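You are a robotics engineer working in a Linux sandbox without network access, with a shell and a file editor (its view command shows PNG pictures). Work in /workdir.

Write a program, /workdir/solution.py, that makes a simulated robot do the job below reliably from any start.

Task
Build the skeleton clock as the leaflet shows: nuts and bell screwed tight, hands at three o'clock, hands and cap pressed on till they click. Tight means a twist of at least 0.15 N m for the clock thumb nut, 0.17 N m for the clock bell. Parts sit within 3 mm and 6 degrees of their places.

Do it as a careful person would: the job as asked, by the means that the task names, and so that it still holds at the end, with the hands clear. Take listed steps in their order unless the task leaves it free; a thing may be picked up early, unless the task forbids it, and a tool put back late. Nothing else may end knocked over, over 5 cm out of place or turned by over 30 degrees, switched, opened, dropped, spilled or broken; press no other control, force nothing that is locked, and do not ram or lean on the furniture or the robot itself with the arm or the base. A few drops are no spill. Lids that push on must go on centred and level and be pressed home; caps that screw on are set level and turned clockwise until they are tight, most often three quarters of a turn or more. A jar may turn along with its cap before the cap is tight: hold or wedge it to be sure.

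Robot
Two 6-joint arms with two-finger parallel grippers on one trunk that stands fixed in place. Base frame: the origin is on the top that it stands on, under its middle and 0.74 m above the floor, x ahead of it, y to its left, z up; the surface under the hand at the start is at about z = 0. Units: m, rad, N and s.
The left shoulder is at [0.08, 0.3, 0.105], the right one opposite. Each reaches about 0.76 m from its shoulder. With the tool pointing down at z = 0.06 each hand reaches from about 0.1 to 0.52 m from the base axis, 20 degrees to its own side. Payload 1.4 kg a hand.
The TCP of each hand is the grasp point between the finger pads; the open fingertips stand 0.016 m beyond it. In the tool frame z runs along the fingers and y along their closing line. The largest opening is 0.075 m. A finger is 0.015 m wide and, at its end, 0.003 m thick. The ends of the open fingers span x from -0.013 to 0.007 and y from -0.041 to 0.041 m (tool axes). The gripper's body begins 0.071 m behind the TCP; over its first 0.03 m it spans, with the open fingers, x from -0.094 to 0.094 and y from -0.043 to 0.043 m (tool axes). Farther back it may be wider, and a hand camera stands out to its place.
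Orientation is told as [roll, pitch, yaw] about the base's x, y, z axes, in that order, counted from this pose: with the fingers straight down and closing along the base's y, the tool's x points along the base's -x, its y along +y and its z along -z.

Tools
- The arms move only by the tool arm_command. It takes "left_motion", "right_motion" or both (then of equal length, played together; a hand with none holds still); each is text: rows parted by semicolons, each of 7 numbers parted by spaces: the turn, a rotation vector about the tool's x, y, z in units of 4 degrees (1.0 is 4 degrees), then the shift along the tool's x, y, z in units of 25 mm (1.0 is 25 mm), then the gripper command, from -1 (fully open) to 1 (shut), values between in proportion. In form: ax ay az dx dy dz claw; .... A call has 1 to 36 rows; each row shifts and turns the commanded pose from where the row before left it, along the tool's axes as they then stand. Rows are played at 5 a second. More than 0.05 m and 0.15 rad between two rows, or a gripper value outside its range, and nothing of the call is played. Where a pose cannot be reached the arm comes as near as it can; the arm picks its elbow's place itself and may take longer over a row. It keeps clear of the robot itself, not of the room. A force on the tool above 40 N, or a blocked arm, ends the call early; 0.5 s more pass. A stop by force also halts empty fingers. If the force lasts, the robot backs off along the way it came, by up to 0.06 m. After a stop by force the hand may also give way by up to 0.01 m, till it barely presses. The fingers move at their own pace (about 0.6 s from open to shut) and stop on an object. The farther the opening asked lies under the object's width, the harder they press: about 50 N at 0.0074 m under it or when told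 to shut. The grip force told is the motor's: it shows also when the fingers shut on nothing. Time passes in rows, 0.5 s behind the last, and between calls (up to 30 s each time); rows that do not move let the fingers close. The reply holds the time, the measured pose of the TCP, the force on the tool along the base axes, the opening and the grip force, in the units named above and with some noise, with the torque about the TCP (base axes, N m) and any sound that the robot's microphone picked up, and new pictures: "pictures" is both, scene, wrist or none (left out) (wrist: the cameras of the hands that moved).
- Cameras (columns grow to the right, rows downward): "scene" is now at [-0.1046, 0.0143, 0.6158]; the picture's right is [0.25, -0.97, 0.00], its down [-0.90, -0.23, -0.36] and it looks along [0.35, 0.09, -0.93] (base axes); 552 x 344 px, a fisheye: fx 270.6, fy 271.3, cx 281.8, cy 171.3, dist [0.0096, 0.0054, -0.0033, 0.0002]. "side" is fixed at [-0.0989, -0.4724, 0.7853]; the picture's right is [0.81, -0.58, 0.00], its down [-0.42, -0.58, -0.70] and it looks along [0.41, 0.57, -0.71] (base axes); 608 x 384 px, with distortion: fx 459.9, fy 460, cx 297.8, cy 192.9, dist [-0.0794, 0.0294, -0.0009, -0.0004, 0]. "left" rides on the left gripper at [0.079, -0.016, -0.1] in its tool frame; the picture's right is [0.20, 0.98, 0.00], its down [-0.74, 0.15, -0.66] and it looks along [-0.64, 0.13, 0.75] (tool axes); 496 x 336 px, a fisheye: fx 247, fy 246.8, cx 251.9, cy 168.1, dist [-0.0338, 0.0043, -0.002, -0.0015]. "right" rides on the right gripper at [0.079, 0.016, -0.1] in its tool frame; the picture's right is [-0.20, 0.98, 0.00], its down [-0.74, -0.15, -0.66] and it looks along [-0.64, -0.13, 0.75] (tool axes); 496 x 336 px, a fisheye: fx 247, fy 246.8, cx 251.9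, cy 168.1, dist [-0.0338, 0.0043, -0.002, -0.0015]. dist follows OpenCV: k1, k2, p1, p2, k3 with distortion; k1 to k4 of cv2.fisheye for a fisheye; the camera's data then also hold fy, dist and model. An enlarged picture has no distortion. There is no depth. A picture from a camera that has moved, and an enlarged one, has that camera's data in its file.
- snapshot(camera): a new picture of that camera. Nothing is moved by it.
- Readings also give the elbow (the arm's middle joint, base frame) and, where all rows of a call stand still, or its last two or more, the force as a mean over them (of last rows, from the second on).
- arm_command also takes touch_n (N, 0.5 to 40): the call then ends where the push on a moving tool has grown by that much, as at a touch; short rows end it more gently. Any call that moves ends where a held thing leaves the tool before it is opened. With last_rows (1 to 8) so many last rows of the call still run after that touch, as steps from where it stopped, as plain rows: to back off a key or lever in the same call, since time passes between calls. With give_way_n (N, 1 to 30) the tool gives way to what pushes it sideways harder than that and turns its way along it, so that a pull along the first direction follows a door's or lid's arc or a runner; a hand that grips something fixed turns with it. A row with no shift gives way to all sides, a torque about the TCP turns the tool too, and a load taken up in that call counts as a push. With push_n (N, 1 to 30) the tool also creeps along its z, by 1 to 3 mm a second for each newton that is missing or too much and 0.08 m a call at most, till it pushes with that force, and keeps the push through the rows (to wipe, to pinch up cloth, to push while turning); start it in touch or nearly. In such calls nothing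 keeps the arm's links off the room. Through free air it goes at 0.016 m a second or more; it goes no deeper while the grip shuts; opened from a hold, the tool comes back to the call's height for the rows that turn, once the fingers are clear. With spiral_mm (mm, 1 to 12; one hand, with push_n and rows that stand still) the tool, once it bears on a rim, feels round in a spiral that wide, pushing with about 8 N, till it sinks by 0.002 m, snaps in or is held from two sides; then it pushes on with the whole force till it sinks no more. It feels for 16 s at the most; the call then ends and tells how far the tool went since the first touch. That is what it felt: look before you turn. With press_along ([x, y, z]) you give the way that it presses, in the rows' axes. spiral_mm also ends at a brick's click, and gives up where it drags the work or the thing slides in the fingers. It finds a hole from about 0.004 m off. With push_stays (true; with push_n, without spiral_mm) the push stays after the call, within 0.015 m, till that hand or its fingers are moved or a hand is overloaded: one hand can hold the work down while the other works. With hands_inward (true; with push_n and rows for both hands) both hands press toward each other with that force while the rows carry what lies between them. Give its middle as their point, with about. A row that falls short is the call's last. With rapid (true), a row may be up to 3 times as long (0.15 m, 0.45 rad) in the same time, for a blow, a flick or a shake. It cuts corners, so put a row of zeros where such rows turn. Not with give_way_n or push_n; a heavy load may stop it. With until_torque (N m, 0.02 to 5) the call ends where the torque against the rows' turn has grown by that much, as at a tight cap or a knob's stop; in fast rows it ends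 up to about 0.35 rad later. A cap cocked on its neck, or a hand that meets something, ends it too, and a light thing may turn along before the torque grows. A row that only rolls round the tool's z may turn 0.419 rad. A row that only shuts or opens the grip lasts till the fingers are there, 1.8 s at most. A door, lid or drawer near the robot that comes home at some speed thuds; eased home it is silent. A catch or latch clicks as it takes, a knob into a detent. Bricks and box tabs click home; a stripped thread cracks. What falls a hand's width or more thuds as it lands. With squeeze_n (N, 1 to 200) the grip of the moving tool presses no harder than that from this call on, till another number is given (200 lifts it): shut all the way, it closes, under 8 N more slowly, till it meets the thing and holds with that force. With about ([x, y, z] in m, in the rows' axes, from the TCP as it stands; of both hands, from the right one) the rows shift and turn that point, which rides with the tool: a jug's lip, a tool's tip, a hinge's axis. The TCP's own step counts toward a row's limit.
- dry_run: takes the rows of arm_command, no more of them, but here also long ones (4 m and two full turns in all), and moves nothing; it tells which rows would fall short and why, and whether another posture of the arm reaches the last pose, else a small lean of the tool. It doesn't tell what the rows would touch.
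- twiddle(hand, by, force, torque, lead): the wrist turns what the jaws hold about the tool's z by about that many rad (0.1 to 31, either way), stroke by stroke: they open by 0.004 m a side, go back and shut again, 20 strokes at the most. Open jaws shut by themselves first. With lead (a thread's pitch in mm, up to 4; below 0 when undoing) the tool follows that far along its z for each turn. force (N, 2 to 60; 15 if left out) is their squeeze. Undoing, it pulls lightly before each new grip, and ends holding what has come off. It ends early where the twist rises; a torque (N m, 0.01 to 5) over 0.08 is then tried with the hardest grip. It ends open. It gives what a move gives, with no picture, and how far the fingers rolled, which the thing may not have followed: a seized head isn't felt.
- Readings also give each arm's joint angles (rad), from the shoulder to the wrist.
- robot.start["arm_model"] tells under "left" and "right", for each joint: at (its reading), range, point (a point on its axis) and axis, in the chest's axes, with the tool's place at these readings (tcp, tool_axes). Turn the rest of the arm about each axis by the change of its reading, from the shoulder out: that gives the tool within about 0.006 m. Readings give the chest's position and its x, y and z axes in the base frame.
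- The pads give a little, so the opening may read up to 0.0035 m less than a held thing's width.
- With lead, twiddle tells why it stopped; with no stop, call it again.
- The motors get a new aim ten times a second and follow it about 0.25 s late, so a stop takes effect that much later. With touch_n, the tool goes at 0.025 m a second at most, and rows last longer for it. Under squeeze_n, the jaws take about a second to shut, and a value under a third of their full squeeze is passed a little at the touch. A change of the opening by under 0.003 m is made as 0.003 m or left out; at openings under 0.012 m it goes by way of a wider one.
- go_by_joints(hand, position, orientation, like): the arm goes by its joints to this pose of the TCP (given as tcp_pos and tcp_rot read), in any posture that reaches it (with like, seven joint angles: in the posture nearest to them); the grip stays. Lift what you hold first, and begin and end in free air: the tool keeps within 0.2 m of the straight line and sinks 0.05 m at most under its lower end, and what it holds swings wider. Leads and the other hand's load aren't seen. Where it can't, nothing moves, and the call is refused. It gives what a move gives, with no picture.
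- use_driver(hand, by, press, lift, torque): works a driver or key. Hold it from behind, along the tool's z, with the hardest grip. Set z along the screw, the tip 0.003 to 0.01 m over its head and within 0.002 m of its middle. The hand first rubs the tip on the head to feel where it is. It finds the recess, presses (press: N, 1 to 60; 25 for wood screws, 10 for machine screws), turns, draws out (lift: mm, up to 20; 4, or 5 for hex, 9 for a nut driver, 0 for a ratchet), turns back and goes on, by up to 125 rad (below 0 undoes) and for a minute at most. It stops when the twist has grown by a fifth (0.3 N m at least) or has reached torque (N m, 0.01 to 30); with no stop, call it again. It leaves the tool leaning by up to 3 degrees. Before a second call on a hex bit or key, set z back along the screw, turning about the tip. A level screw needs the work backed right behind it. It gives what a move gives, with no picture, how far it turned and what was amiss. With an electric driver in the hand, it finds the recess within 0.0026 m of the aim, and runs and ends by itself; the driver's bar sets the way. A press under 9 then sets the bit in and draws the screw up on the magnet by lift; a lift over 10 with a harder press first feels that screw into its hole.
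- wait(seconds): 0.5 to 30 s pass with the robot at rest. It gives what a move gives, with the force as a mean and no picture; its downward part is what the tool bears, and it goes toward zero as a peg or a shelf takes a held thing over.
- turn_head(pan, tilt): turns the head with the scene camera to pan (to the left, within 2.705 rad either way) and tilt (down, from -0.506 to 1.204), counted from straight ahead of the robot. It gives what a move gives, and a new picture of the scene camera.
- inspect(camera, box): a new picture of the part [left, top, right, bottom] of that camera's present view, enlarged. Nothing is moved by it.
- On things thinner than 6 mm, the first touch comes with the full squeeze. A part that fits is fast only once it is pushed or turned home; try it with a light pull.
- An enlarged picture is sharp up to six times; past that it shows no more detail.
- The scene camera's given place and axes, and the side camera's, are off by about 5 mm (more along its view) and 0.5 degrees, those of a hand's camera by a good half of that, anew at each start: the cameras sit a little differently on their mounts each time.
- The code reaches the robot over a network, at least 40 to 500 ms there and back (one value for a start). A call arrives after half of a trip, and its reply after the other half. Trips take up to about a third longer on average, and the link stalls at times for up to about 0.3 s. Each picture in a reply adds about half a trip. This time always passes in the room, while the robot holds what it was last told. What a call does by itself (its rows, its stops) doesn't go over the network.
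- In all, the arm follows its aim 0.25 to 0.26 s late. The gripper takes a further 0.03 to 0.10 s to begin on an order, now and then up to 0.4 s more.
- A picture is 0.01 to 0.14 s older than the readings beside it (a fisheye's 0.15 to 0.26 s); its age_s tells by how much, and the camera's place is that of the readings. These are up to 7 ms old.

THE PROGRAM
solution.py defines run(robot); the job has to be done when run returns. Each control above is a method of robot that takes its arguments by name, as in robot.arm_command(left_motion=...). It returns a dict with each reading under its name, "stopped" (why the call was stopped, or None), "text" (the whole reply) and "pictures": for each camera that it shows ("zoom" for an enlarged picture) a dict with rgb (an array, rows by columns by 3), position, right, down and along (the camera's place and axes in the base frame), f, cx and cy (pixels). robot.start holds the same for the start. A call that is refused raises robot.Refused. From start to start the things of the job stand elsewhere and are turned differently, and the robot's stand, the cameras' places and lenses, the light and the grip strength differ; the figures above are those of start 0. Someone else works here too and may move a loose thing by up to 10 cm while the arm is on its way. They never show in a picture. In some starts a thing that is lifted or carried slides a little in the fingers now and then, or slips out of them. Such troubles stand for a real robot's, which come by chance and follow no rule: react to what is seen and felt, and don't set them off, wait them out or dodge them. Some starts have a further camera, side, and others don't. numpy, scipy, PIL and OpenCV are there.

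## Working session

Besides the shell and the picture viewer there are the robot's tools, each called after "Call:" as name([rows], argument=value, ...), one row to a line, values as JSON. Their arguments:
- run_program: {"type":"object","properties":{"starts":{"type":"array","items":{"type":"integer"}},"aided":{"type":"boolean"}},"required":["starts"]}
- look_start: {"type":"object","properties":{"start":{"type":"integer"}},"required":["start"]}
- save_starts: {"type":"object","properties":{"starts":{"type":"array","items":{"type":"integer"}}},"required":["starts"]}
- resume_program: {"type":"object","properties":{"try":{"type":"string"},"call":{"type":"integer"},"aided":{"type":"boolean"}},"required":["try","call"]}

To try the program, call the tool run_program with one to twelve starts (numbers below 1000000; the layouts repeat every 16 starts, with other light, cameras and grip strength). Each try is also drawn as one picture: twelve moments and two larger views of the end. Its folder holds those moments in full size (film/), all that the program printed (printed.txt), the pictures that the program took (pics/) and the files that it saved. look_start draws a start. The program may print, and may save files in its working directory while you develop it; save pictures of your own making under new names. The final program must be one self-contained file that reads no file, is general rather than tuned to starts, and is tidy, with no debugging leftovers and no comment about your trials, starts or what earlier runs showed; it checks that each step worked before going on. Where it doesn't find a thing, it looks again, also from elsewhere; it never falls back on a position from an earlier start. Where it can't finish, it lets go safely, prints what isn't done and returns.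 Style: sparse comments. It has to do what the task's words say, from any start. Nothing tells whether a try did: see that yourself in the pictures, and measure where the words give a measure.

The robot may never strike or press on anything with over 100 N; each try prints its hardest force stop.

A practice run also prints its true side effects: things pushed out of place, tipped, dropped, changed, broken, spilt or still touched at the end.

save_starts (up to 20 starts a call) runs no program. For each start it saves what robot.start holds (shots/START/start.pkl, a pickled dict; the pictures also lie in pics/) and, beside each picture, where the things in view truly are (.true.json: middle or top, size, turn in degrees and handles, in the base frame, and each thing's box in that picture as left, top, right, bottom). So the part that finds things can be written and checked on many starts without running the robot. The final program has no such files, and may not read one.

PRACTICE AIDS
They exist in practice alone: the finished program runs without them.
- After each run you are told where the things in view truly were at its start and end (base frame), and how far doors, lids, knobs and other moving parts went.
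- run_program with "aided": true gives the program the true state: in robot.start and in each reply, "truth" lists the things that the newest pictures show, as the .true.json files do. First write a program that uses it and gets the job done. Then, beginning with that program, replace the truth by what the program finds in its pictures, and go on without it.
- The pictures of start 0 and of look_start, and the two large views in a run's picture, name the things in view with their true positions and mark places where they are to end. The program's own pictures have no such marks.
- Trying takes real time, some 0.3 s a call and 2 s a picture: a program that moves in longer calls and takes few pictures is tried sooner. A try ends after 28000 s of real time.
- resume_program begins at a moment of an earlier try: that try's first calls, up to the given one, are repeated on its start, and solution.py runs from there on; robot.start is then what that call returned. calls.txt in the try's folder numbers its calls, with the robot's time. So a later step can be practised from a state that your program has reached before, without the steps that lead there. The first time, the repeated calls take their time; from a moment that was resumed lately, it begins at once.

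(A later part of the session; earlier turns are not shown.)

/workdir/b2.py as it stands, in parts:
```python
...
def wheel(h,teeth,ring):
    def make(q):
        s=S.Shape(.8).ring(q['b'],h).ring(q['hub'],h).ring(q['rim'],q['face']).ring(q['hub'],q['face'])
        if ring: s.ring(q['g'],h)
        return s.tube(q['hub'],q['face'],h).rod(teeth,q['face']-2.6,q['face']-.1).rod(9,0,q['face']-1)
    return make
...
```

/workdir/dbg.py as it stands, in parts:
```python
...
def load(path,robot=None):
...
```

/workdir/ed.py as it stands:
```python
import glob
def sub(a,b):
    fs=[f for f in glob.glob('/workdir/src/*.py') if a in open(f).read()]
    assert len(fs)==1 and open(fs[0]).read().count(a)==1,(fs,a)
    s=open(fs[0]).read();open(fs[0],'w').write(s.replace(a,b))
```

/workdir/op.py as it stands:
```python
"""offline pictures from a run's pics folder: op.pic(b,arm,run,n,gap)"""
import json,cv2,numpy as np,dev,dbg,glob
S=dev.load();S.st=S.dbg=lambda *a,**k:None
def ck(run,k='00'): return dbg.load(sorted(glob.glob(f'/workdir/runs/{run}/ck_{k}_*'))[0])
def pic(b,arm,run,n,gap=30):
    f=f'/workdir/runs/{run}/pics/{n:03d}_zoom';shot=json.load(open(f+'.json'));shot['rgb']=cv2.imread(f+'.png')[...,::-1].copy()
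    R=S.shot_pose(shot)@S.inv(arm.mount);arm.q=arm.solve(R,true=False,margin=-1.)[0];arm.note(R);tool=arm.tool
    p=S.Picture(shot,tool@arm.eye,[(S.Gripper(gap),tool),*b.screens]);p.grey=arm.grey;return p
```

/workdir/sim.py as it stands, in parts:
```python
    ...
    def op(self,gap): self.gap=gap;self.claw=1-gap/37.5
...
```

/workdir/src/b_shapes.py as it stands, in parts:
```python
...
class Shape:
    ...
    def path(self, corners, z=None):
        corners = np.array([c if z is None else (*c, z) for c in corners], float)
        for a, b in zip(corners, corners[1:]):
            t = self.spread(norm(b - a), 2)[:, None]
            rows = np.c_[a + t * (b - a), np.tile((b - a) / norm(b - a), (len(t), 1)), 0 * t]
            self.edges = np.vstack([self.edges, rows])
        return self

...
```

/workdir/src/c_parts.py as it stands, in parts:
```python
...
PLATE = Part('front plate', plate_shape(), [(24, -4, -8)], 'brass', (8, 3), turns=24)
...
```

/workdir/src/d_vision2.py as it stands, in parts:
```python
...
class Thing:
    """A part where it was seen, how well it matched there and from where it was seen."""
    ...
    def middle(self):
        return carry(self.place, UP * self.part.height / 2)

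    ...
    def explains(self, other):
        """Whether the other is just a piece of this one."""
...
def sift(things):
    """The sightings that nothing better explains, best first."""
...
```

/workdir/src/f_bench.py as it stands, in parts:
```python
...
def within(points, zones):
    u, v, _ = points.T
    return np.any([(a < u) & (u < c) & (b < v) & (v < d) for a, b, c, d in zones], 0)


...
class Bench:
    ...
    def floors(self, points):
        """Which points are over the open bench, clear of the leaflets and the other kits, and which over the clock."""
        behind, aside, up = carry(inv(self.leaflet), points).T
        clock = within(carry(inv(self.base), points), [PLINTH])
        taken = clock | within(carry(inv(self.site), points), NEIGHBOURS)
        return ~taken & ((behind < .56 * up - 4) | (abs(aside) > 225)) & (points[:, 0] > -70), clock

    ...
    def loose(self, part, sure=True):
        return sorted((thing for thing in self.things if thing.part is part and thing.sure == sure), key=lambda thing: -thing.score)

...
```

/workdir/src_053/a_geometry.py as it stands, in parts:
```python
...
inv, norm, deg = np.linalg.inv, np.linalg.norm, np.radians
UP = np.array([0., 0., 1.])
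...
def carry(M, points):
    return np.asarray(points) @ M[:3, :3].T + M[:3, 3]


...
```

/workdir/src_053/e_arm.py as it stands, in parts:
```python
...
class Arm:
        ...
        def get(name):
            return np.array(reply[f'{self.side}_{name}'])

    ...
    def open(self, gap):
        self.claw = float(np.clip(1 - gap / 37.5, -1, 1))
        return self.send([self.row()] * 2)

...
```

View /workdir/v/a.png

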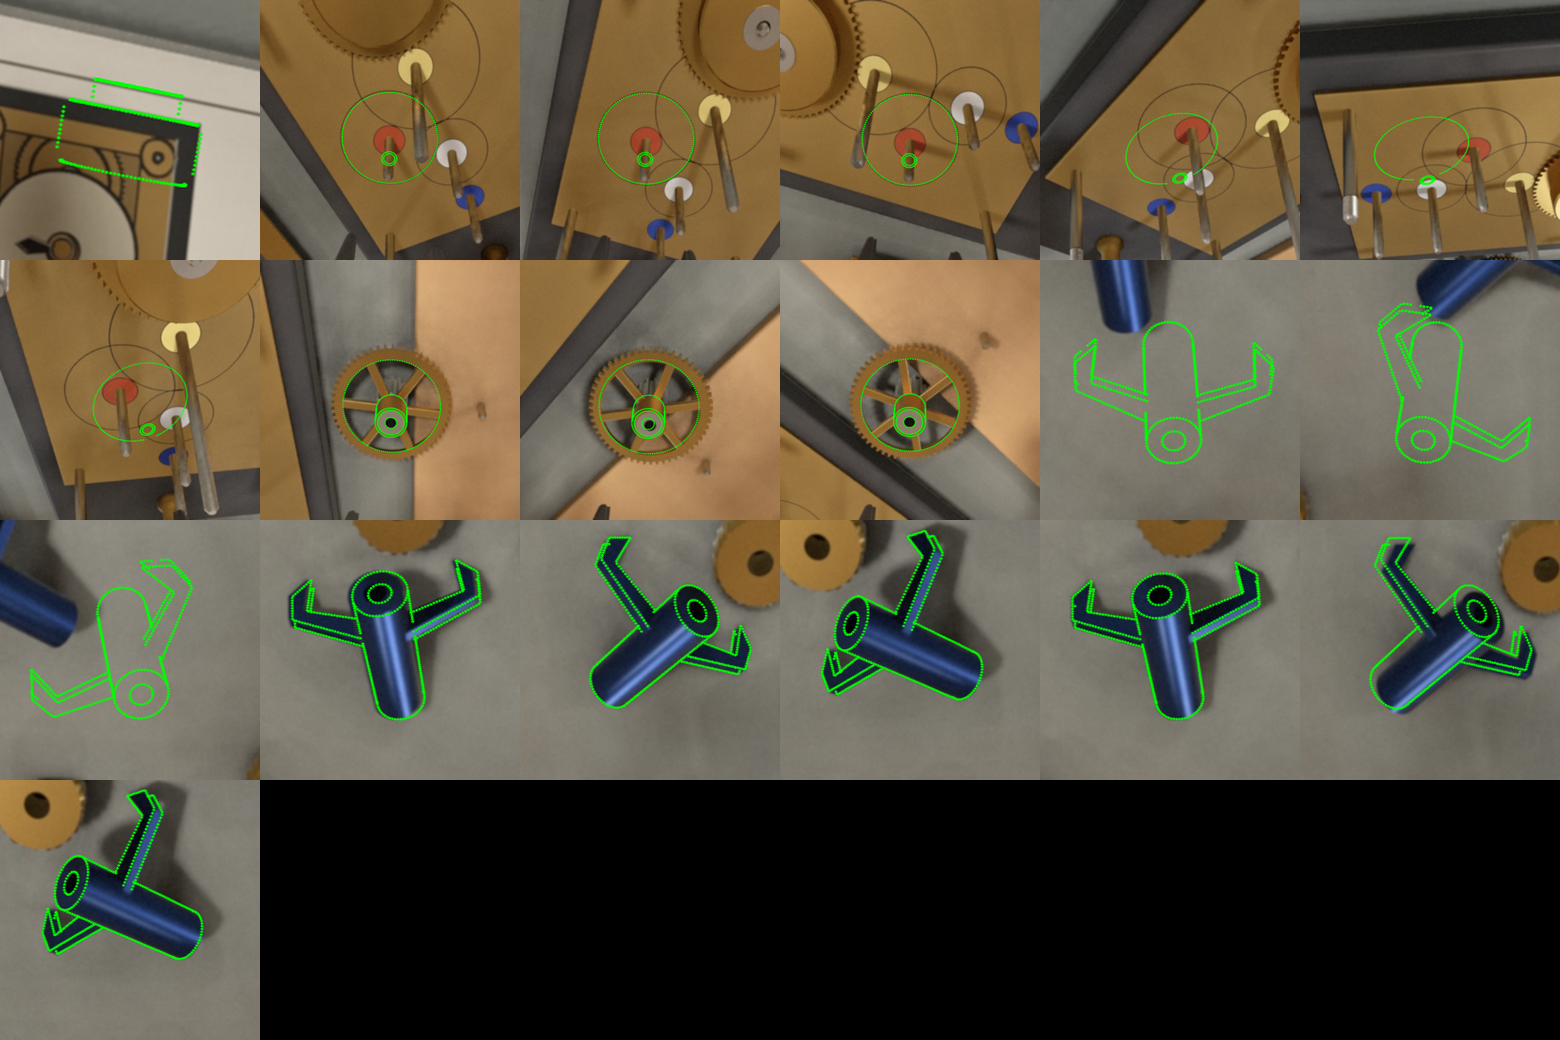

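```bash
cd /workdir && export OMP_NUM_THREADS=1 OPENBLAS_NUM_THREADS=1 && cat > w14.py <<'EOF'
import op,ex,pickle,numpy as np
S=op.S;b=op.ck('056_start140','04');L=pickle.load(open('runs/056_start140/fits.pkl','rb'))
for n in 842,869,997:
    e=[l for l in L if l['n']==n and l['name']=='examine'][0];t=S.Thing(S.ANCHOR,e['pose'],e['score'])
    print(n,'kept',t in S.sift(b.things+[t]),[(o.part.name,round(o.weight),round(t.weight)) for o in b.things if o.part is not S.ANCHOR and o.explains(t)])
b=op.ck('056_start140','01')
if hasattr(b,'in_clock'):
    e=[l for l in L if l['n']==442][0];print('false wheel sunk',b.in_clock(S.Thing(S.BRASS,e['pose'])))
    import glob,os
    n=k=0
    for d in sorted(glob.glob('runs/04[7-9]_*')+glob.glob('runs/05*_*')):
        if not os.path.exists(d+'/fits.pkl') or not glob.glob(d+'/ck_00_*'): continue
        b=op.ck(d[5:])
        for l in {l['n']:l for l in pickle.load(open(d+'/fits.pkl','rb')) if l['name']=='examine' and l['score']>.57}.values():
            t=S.Thing(ex.P[l['part']],l['pose']);n+=1;k+=b.floors(t.middle[None])[1][0]
            if b.in_clock(t): print('sunk',d,l['n'],l['part'],t.middle)
    print(n,'accepted before,',k,'of them on the clock')
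EOF
python w14.py; python - <<'EOF'
from ed import sub
sub('''        """Whether the other is just a piece of this one."""
        if norm(self.middle - other.middle) > 160 or self.part is PLATE and other.part.colour != 'brass':
            return False
        points = carry(self.place, self.part.points) - other.eye
        rays = [point - other.eye for point in (other.middle, carry(other.place, UP * other.part.height))]
''','''        """Whether the other is just a piece of this one; for one that was surely seen, this takes more."""
        if norm(self.middle - other.middle) > 160 or self.part is PLATE and other.part.colour != 'brass':
            return False
        if other.sure and self.part.reach < .6 * other.part.reach:
            return False
        points = carry(self.place, self.part.points) - other.eye
        rays = [carry(other.place, UP * other.part.height * share) - other.eye for share in ((.5,) if other.sure else (.5, 1))]
''')
sub('''    def tiles(self, spots):
''','''    def in_clock(self, thing):
        """Whether the thing would be sunk in the clock's base, as when a circle printed there is taken for a wheel."""
        points = carry(inv(self.base) @ thing.place, thing.part.skin)
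        return (within(points, [(-78, -66, 98, 66)]) & (points[:, 2] < -7)).any()

    def tiles(self, spots):
''')
sub('''.get(part, .57) - self.lenience
        if not seen or seen.score < least or seen.at_mast or any(map(seen.is_within, self.fixed + self.loose(part))):
''','''.get(part, .57) - self.lenience * (len(pictures) > 1)
        if not seen or seen.score < least or seen.at_mast or self.in_clock(seen) or any(map(seen.is_within, self.fixed + self.loose(part))):
''')
EOF
python w14.py
```

```text
842 kept False [('thumb nut', 364, 352)]
869 kept False [('thumb nut', 364, 358)]
997 kept True []
842 kept True []
869 kept True []
997 kept True []
false wheel sunk True
sunk runs/056_start140 442 brass wheel [321.38  97.76  30.31]
287 accepted before, 4 of them on the clock
```

```bash
cd /workdir && export OMP_NUM_THREADS=1 OPENBLAS_NUM_THREADS=1 && cat > w15.py <<'EOF'
import op,ex,pickle,numpy as np,glob,os
S=op.S;carry,norm,UP=S.carry,S.norm,S.UP
def old(self,other):
    if norm(self.middle - other.middle) > 160 or self.part is S.PLATE and other.part.colour != 'brass': return False
    points = carry(self.place, self.part.points) - other.eye
    rays = [point - other.eye for point in (other.middle, carry(other.place, UP * other.part.height))]
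    return any(norm(np.cross(points, ray), axis=1).min() < 5 * norm(ray) for ray in rays)
n=0
for d in sorted(glob.glob('runs/04[4-9]_*')+glob.glob('runs/05*_*')):
    if not os.path.exists(d+'/fits.pkl') or not glob.glob(d+'/ck_00_*'): continue
    cks=sorted((int(p.split('_')[-1][:-4]),p) for p in glob.glob(d+'/ck_*'))
    for l in {l['n']:l for l in pickle.load(open(d+'/fits.pkl','rb')) if l['name']=='examine' and l['score']>.5}.values():
        b=op.dbg.load(([cks[0]]+[c for c in cks if c[0]<l['n']])[-1][1]);t=S.Thing(ex.P[l['part']],l['pose'],l['score']);n+=1
        for o in b.things:
            if o.sure and old(o,t) and not o.explains(t): print(d[5:],l['n'],l['part'],t.middle.round(),round(l['score'],2),'by',o.part.name,o.middle.round())
print(n)
EOF
python w15.py; python build.py solution.py && cp solution.py tidy_v2.py && python -c "import solution" && timeout 300 python sim.py 052_start109 2>&1 | tail -1 | cut -c1-700; diff tidy_v1.py solution.py | grep '^>' | cut -c1-170
```

```text
047_start82 1719 bell [589. 504.  15.] 0.79 by bell [548. 509.  22.]
047_start82 1756 bell [589. 505.  15.] 0.76 by bell [548. 509.  22.]
047_start82 1776 bell [588. 505.  17.] 0.8 by bell [548. 509.  22.]
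056_start140 842 anchor [194.   4.  17.] 0.75 by thumb nut [175.  35.   8.]
056_start140 869 anchor [193.   4.  16.] 0.76 by thumb nut [175.  35.   8.]
339
undefined set()
unused set()
unused attrs set()
solution.py 2159 lines; longest 145
052_start109 bar:Trying again: there is no way to take the barrel. L.60/.73 put L-.05/.99 | bra:L.25/.97 | cop:L.10/.93 | esc:L-.05/.51 | anc:L.10/.90 | pil:L.25/.85 | pil:L.18/.98 | pil:L.18/.98 | pil:L.40/.98 | fro:L.10/.96 | thu:L.10/.98 sw35 | thu:L.10/.89 sw35 | thu:L.10/.97 sw35 | thu:L-.05/.51 sw35 | bel:L.18/.87 sw35 sw14 | dia:R.10/.92 put L.18/.88 | hou:L.10/.95 | min:L.32/.97 | cap:R-.05/.99 put L-.20/.94
>     """A thing's edges (point, tangent, is it a printed line), its turned walls and its solid bulk.
>     Its flank is a shape of further edges, which are clear only when it is seen from the side."""
>     flank = None
>     @property
>     def rounds(self):
>         return abs((self.edges[:, :2] * self.edges[:, 3:5]).sum(1)) + self.edges[:, 6] < 1e-6
> 
>         core = Shape(self.step)
>         core.edges = self.edges[self.rounds]
>         if self.flank:
>             core.edges, core.walls = np.vstack([core.edges, self.flank.edges]), np.vstack([core.walls, self.flank.walls])
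>         if self.flank and abs(eye[2]) < .65 * norm(eye[:2]):
>             rows.append(self.flank.outline(eye))
>     s.flank = Shape(.8).wall([(8.2, .7), (8.2, face - 3.5)]).ring(8.05, 0)
>     """A kind of part; the first of its waists is the usual one. Its colour shows on one of its rings (radius, height).
>     def __init__(self, name, shape, waists, colour, *rings, count=1, turns=1, teeth=None):
>         self.colour, self.count, self.turns = colour, count, turns
>         self.patches = [Shape(3.).ring(*ring).edges[:, :3] for ring in rings]
>         self.points, self.keyed = np.vstack([self.skin, shape.edges[:, :3]]), not shape.rounds.all()
>               'steel', (15.6, 30.5), (5, 40), (5, 14), teeth=(19.4, 30.5, 24))
> ANCHOR = Part('anchor', anchor_shape(), [(14, 37, 33), (14, 12)], 'blue', (4.5, 24), (5, 41), turns=12)
>         patches = spots[good, None, None] + carry(stance, [patch[::len(patch) // 5][:5] for patch in part.patches])
>         row[good] *= .5 + .5 * picture.shows(part.colour, patches.reshape(-1, 3), 1.5).reshape(patches.shape[:3]).mean(2).max(1)
>     colours = np.array([np.median(picture.colours(carry(fit.pose, patch)), 0) for patch in part.patches]) / picture.grey
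>     score = fit.score + .5 * min(fit.weakest - fit.score + .15, 0) - .25 * (not coloured(part.colour, colours).any())
>         eye = carry(inv(fit.pose), picture.camera[:3, 3]) - height * UP
>         score += .3 * np.clip(1 - whole / (half + .01), -min(2 * (eye[2] / norm(eye)) ** 2, .5), .5)
>         """Whether the other is just a piece of this one; for one that was surely seen, this takes more."""
>         if other.sure and self.part.reach < .6 * other.part.reach:
>             return False
>         rays = [carry(other.place, UP * other.part.height * share) - other.eye for share in ((.5,) if other.sure else (.5, 1))]
>     shape, count = (part.core, 90 if part is ESCAPE else 30) if tipped else (part.rough, 4)
>     for match, M in best_places(picture, shape, part.stances(tipped), spots, step, count, 14, part):
>         self.things, self.fixed, self.ghosts, self.kits = [], [], [], neighbours()
>         self.cramped = self.lenience = 0
>     def in_clock(self, thing):
>         """Whether the thing would be sunk in the clock's base, as when a circle printed there is taken for a wheel."""
>         points = carry(inv(self.base) @ thing.place, thing.part.skin)
>         return (within(points, [(-78, -66, 98, 66)]) & (points[:, 2] < -7)).any()
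> 
>         least = {HOUR: .64, MINUTE: .64, ESCAPE: .5}.get(part, .57) - self.lenience * (len(pictures) > 1)
>         if not seen or seen.score < least or seen.at_mast or self.in_clock(seen) or any(map(seen.is_within, self.fixed + self.loose(part))):
>         """The loose parts of that kind, nearest first; if none is known, the bench is searched, less strictly each time."""
>             self.lenience = max(self.lenience, .05 * turn)
>         rest, placed, fast, tries = raised(seat, travel), False, not travel, 0
>         self.barred, self.lenience = (), 0
```

Call:
run_program(starts=[1008,1009,1010,1012])

```text
start 1008: the program ran to its end; ended at 2928 s after 1612 calls; force stops 0; side effects: none; picture: runs/057_start1008/film.png
truly, at the start (base frame, m): spring barrel middle [0.433, 0.533, 0.008], turned -98.0 degrees; large brass wheel middle [0.451, 0.261, 0.017], turned -78.0 degrees; copper wheel middle [0.313, 0.51, 0.019], turned 5.0 degrees; steel escape wheel middle [0.487, 0.342, 0.021], turned 39.0 degrees; blue anchor middle [0.357, 0.374, 0.031], turned -57.0 degrees; clock pillar middle [0.568, 0.379, 0.022], turned -91.0 degrees; clock pillar middle [0.123, 0.189, 0.022], turned -168.0 degrees; clock pillar middle [0.301, 0.44, 0.032], turned 16.0 degrees; clock pillar middle [0.325, 0.243, 0.022], turned 53.0 degrees; front plate middle [0.399, -0.049, 0.014], turned -88.0 degrees; enamel clock face middle [0.44, -0.238, 0.015], turned -83.0 degrees; clock thumb nut middle [0.234, -0.008, 0.007], turned -46.0 degrees; clock thumb nut middle [0.255, -0.058, 0.007], turned -97.0 degrees; clock thumb nut middle [0.149, -0.14, 0.007], turned 91.0 degrees; clock thumb nut middle [0.196, -0.174, 0.007], turned 27.0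 degrees; short hour hand middle [0.217, -0.106, 0.005], turned -90.0 degrees
truly, at the end (base frame, m): spring barrel middle [0.253, 0.129, 0.033], turned 32.0 degrees; large brass wheel middle [0.296, 0.128, 0.042], turned -4.0 degrees; copper wheel middle [0.323, 0.102, 0.044], turned -159.0 degrees; steel escape wheel middle [0.344, 0.13, 0.046], turned -96.0 degrees; blue anchor middle [0.368, 0.13, 0.046], turned -89.0 degrees; clock pillar middle [0.23, 0.183, 0.047], turned -140.0 degrees; clock pillar middle [0.381, 0.075, 0.047], turned -162.0 degrees; clock pillar middle [0.231, 0.073, 0.047], turned -114.0 degrees; clock pillar middle [0.38, 0.184, 0.047], turned -51.0 degrees; front plate middle [0.306, 0.129, 0.07], turned -89.0 degrees; enamel clock face middle [0.296, 0.129, 0.074], turned -89.0 degrees; clock thumb nut middle [0.381, 0.074, 0.079], turned -164.0 degrees; clock thumb nut middle [0.38, 0.184, 0.079], turned -21.0 degrees; clock thumb nut middle [0.231, 0.073, 0.079], turned -100.0 degrees; clock thumb nut middle [0.23, 0.183, 0.079], turned -76.0 degrees; short hour hand middle [0.296, 0.118, 0.088], turned -90.0 degrees
Trying again: the barrel is not where it was.
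Done: the barrel.
Done: the brass wheel.
Done: the copper wheel.
Done: the escape wheel.
Done: the anchor.
Done: the pillar.
Done: the pillar.
Done: the pillar.
Done: the pillar.
Done: the front plate.
The thumb nut has taken a twist of 0.24 N m.
Done: the thumb nut.
The thumb nut has taken a twist of 0.30 N m.
Done: the thumb nut.
The thumb nut has taken a twist of 0.27 N m.
Done: the thumb nut.
The thumb nut has taken a twist of 0.29 N m.
Done: the thumb nut.
The bell has taken a twist of 0.25 N m.
Done: the bell.
Trying again: there is no clear way.
Done: the dial.
Done: the hour hand.
Done: the minute hand.
Done: the cap.
The clock is built.

start 1009: the program ran to its end; ended at 2621 s after 1518 calls; force stops 0; side effects: none; picture: runs/057_start1009/film.png
truly, at the start (base frame, m): spring barrel middle [0.391, 0.449, 0.018], turned -68.0 degrees; large brass wheel middle [0.473, 0.346, 0.017], turned 117.0 degrees; copper wheel middle [0.5, 0.552, 0.019], turned 25.0 degrees; steel escape wheel middle [0.056, 0.441, 0.021], turned -34.0 degrees; blue anchor middle [0.274, 0.414, 0.031], turned -64.0 degrees; clock pillar middle [0.417, 0.523, 0.032], turned -146.0 degrees; clock pillar middle [0.462, 0.42, 0.022], turned -85.0 degrees; clock pillar middle [0.133, 0.589, 0.022], turned -105.0 degrees; clock pillar middle [0.357, 0.346, 0.032], turned -78.0 degrees; front plate middle [0.405, -0.009, 0.014], turned -80.0 degrees; enamel clock face middle [0.43, -0.199, 0.015], turned -102.0 degrees; clock thumb nut middle [0.159, 0.108, 0.007], turned 180.0 degrees; clock thumb nut middle [0.146, 0.01, 0.007], turned -115.0 degrees; clock thumb nut middle [0.154, -0.037, 0.007], turned 11.0 degrees; clock thumb nut middle [0.24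, -0.042, 0.007], turned -111.0 degrees; short hour hand middle [0.236, -0.18, 0.005], turned -76.0 degrees
truly, at the end (base frame, m): spring barrel middle [0.253, 0.18, 0.033], turned 157.0 degrees; large brass wheel middle [0.295, 0.18, 0.042], turned -6.0 degrees; copper wheel middle [0.322, 0.153, 0.044], turned -35.0 degrees; steel escape wheel middle [0.343, 0.18, 0.046], turned -49.0 degrees; blue anchor middle [0.368, 0.18, 0.046], turned -90.0 degrees; clock pillar middle [0.23, 0.235, 0.047], turned 124.0 degrees; clock pillar middle [0.23, 0.125, 0.047], turned 147.0 degrees; clock pillar middle [0.38, 0.125, 0.047], turned -136.0 degrees; clock pillar middle [0.38, 0.235, 0.047], turned 167.0 degrees; front plate middle [0.305, 0.18, 0.07], turned -90.0 degrees; enamel clock face middle [0.294, 0.18, 0.074], turned -90.0 degrees; clock thumb nut middle [0.38, 0.125, 0.079], turned -85.0 degrees; clock thumb nut middle [0.38, 0.235, 0.079], turned -124.0 degrees; clock thumb nut middle [0.23, 0.125, 0.079], turned 27.0 degrees; clock thumb nut middle [0.23, 0.235, 0.079], turned 171.0 degrees; short hour hand middle [0.295, 0.169, 0.088], turned -87.0 degrees
Done: the barrel.
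Done: the brass wheel.
Done: the copper wheel.
Done: the escape wheel.
Done: the anchor.
Done: the pillar.
Done: the pillar.
Done: the pillar.
Done: the pillar.
Done: the front plate.
The thumb nut has taken a twist of 0.30 N m.
Done: the thumb nut.
The thumb nut has taken a twist of 0.26 N m.
Done: the thumb nut.
The thumb nut has taken a twist of 0.29 N m.
Done: the thumb nut.
The thumb nut has taken a twist of 0.33 N m.
Done: the thumb nut.
The bell has taken a twist of 0.29 N m.
Done: the bell.
Trying again: there is no clear way.
Done: the dial.
Done: the hour hand.
Done: the minute hand.
Done: the cap.
The clock is built.

start 1010: the program ran to its end; ended at 2518 s after 1465 calls; force stops 0; side effects: none; picture: runs/057_start1010/film.png
truly, at the start (base frame, m): spring barrel middle [0.358, 0.515, 0.018], turned -60.0 degrees; large brass wheel middle [0.452, 0.653, 0.017], turned 89.0 degrees; copper wheel middle [0.26, 0.367, 0.029], turned 115.0 degrees; steel escape wheel middle [0.375, 0.639, 0.021], turned 96.0 degrees; blue anchor middle [0.342, 0.094, 0.021], turned -132.0 degrees; clock pillar middle [0.444, 0.59, 0.022], turned 1.0 degrees; clock pillar middle [0.454, 0.354, 0.022], turned 88.0 degrees; clock pillar middle [0.463, 0.409, 0.022], turned 108.0 degrees; clock pillar middle [0.452, 0.502, 0.022], turned -134.0 degrees; front plate middle [0.411, 0.049, 0.014], turned -95.0 degrees; enamel clock face middle [0.434, -0.103, 0.015], turned -76.0 degrees; clock thumb nut middle [0.273, 0.062, 0.007], turned 11.0 degrees; clock thumb nut middle [0.182, 0.038, 0.007], turned -171.0 degrees; clock thumb nut middle [0.037, 0.088, 0.007], turned -77.0 degrees; clock thumb nut middle [0.239, 0.012, 0.007], turned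 -49.0 degrees; short hour hand middle [0.257, -0.079, 0.005], turned -23.0 degrees
truly, at the end (base frame, m): spring barrel middle [0.252, 0.23, 0.033], turned -126.0 degrees; large brass wheel middle [0.295, 0.23, 0.042], turned 29.0 degrees; copper wheel middle [0.322, 0.203, 0.044], turned 176.0 degrees; steel escape wheel middle [0.343, 0.23, 0.046], turned -10.0 degrees; blue anchor middle [0.368, 0.23, 0.046], turned -90.0 degrees; clock pillar middle [0.23, 0.285, 0.047], turned -58.0 degrees; clock pillar middle [0.38, 0.175, 0.047], turned 12.0 degrees; clock pillar middle [0.38, 0.285, 0.047], turned 38.0 degrees; clock pillar middle [0.23, 0.174, 0.047], turned 170.0 degrees; front plate middle [0.304, 0.23, 0.07], turned -90.0 degrees; enamel clock face middle [0.295, 0.229, 0.074], turned -90.0 degrees; clock thumb nut middle [0.23, 0.175, 0.079], turned 90.0 degrees; clock thumb nut middle [0.38, 0.285, 0.079], turned 158.0 degrees; clock thumb nut middle [0.38, 0.175, 0.079], turned -100.0 degrees; clock thumb nut middle [0.23, 0.285, 0.079], turned 89.0 degrees; short hour hand middle [0.295, 0.219, 0.088], turned -88.0 degrees
Done: the barrel.
Done: the brass wheel.
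Done: the copper wheel.
Done: the escape wheel.
Done: the anchor.
Done: the pillar.
Done: the pillar.
Done: the pillar.
Done: the pillar.
Done: the front plate.
The thumb nut has taken a twist of 0.22 N m.
Done: the thumb nut.
The thumb nut has taken a twist of 0.28 N m.
Done: the thumb nut.
The thumb nut has taken a twist of 0.21 N m.
Done: the thumb nut.
The thumb nut has taken a twist of 0.24 N m.
Done: the thumb nut.
The bell has taken a twist of 0.27 N m.
Done: the bell.
Done: the dial.
Done: the hour hand.
Done: the minute hand.
Done: the cap.
The clock is built.

start 1012: the program ran to its end; ended at 2902 s after 1583 calls; force stops 0; side effects: none; picture: runs/057_start1012/film.png
truly, at the start (base frame, m): spring barrel middle [0.466, 0.549, 0.008], turned -134.0 degrees; large brass wheel middle [0.071, 0.131, 0.017], turned -91.0 degrees; copper wheel middle [0.245, 0.428, 0.029], turned -79.0 degrees; steel escape wheel middle [0.244, 0.344, 0.031], turned -173.0 degrees; blue anchor middle [0.488, 0.402, 0.021], turned -163.0 degrees; clock pillar middle [0.374, 0.415, 0.032], turned -134.0 degrees; clock pillar middle [0.124, 0.416, 0.022], turned 125.0 degrees; clock pillar middle [0.227, 0.284, 0.032], turned -46.0 degrees; clock pillar middle [0.195, 0.538, 0.022], turned -9.0 degrees; front plate middle [0.402, -0.056, 0.014], turned -85.0 degrees; enamel clock face middle [0.418, -0.23, 0.015], turned -75.0 degrees; clock thumb nut middle [0.261, 0.011, 0.007], turned -77.0 degrees; clock thumb nut middle [0.197, -0.074, 0.007], turned 118.0 degrees; clock thumb nut middle [0.222, -0.126, 0.007], turned 64.0 degrees; clock thumb nut middle [0.047, -0.126, 0.007], turned -112.0 degrees; short hour hand middle [0.301, -0.228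, 0.005], turned -87.0 degrees
truly, at the end (base frame, m): spring barrel middle [0.252, 0.13, 0.033], turned -134.0 degrees; large brass wheel middle [0.295, 0.13, 0.042], turned -55.0 degrees; copper wheel middle [0.322, 0.103, 0.044], turned -156.0 degrees; steel escape wheel middle [0.344, 0.13, 0.046], turned 51.0 degrees; blue anchor middle [0.368, 0.13, 0.046], turned -90.0 degrees; clock pillar middle [0.23, 0.185, 0.047], turned 80.0 degrees; clock pillar middle [0.38, 0.075, 0.047], turned -20.0 degrees; clock pillar middle [0.38, 0.185, 0.047], turned -129.0 degrees; clock pillar middle [0.23, 0.075, 0.047], turned 156.0 degrees; front plate middle [0.305, 0.13, 0.07], turned -90.0 degrees; enamel clock face middle [0.294, 0.13, 0.074], turned -90.0 degrees; clock thumb nut middle [0.38, 0.075, 0.079], turned -118.0 degrees; clock thumb nut middle [0.38, 0.185, 0.079], turned 163.0 degrees; clock thumb nut middle [0.23, 0.075, 0.079], turned -142.0 degrees; clock thumb nut middle [0.23, 0.185, 0.079], turned 76.0 degrees; short hour hand middle [0.295, 0.119, 0.088], turned -90.0 degrees
Done: the barrel.
Done: the brass wheel.
Trying again: the copper wheel has turned in the fingers.
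Done: the copper wheel.
Done: the escape wheel.
Done: the anchor.
Done: the pillar.
Done: the pillar.
Done: the pillar.
Done: the pillar.
Done: the front plate.
The thumb nut has taken a twist of 0.22 N m.
Done: the thumb nut.
The thumb nut has taken a twist of 0.29 N m.
Done: the thumb nut.
Trying again: the thumb nut is not where it was.
The thumb nut has taken a twist of 0.26 N m.
Done: the thumb nut.
The thumb nut has taken a twist of 0.23 N m.
Done: the thumb nut.
The bell has taken a twist of 0.24 N m.
Done: the bell.
Done: the dial.
Done: the hour hand.
Done: the minute hand.
Done: the cap.
The clock is built.
```

```bash
cd /workdir; cmp solution.py tidy_v2.py && echo same; export OMP_NUM_THREADS=1 OPENBLAS_NUM_THREADS=1; ls -d 05*; ls | head -100; python fin.py 057_start1008 057_start1009 057_start1010 057_start1012 2>&1 | tail -40
```

```text
same
__pycache__
a1.py
a10.py
a11.py
a12.py
a13.py
a14.py
a15.py
a16.py
a17.pkl
a17.py
a18.py
a19.py
a2.py
a20.py
a21.py
a22.py
a23.py
a24.py
a25.py
a26.py
a27.py
a3.py
a4.py
a5.py
a6.py
a7.py
a8.py
a9.py
b1.py
b2.py
ba1.pkl
ba1.py
ba2.pkl
ba2.py
ba3.pkl
ba3.py
ba4.py
bases.pkl
build.py
c1.py
c2.py
c3.py
c4.py
d1.py
d10.py
d11.py
d12.py
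d13.py
d2.py
d3.py
d4.py
d5.py
d6.py
d7.py
d8.py
d9.py
dbg.py
dev.py
e1.py
ed.py
ex.py
exam.pkl
exp.py
exset.py
f1.pkl
f1.py
f10.py
f11.py
f12.py
f2.py
f3.py
f4.py
f5.py
f6.pkl
f6.py
f7.py
f8.py
f9.py
fin.py
final.py
fits.py
g2.py
g3.py
g4.py
g5.py
g6.py
g_parts.py
g_plate.py
geo1.py
h1.py
h2.py
harness.py
kin.py
lab.py
lg.py
m2.py
mont.py
mos.py
057_start1008 clock 0.68 | bell 0.84/285 dz+0.7 | dial 0.82/502 dz+0.2 +0.3° | hour 0.60/221 dz+0.4 +0.2° | minu 0.56/245 dz+0.3 +0.6° | cap 0.86/124 dz-0.3
057_start1009 clock 0.21 | bell 0.34/245 dz+0.7 | dial 0.21/502 dz+0.5 -4.8° | hour 0.37/225 dz+0.9 -3.8° | minu 0.22/237 dz+0.8 -5.5° | cap 0.24/124 dz+1.1
057_start1010 clock 0.60 | bell 0.63/286 dz+0.5 | dial 0.82/502 dz+0.3 +6.2° | hour 0.65/224 dz+0.6 +1.7° | minu 0.61/240 dz+0.0 +0.1° | cap 0.86/123 dz+0.2
057_start1012 clock 0.69 | bell 0.66/273 dz-0.1 | dial 0.84/503 dz+0.3 -0.1° | hour 0.69/222 dz+1.5 +0.1° | minu 0.66/243 dz+0.5 -0.2° | cap 0.90/124 dz+0.5ls: cannot access '05*': No such file or directory
```

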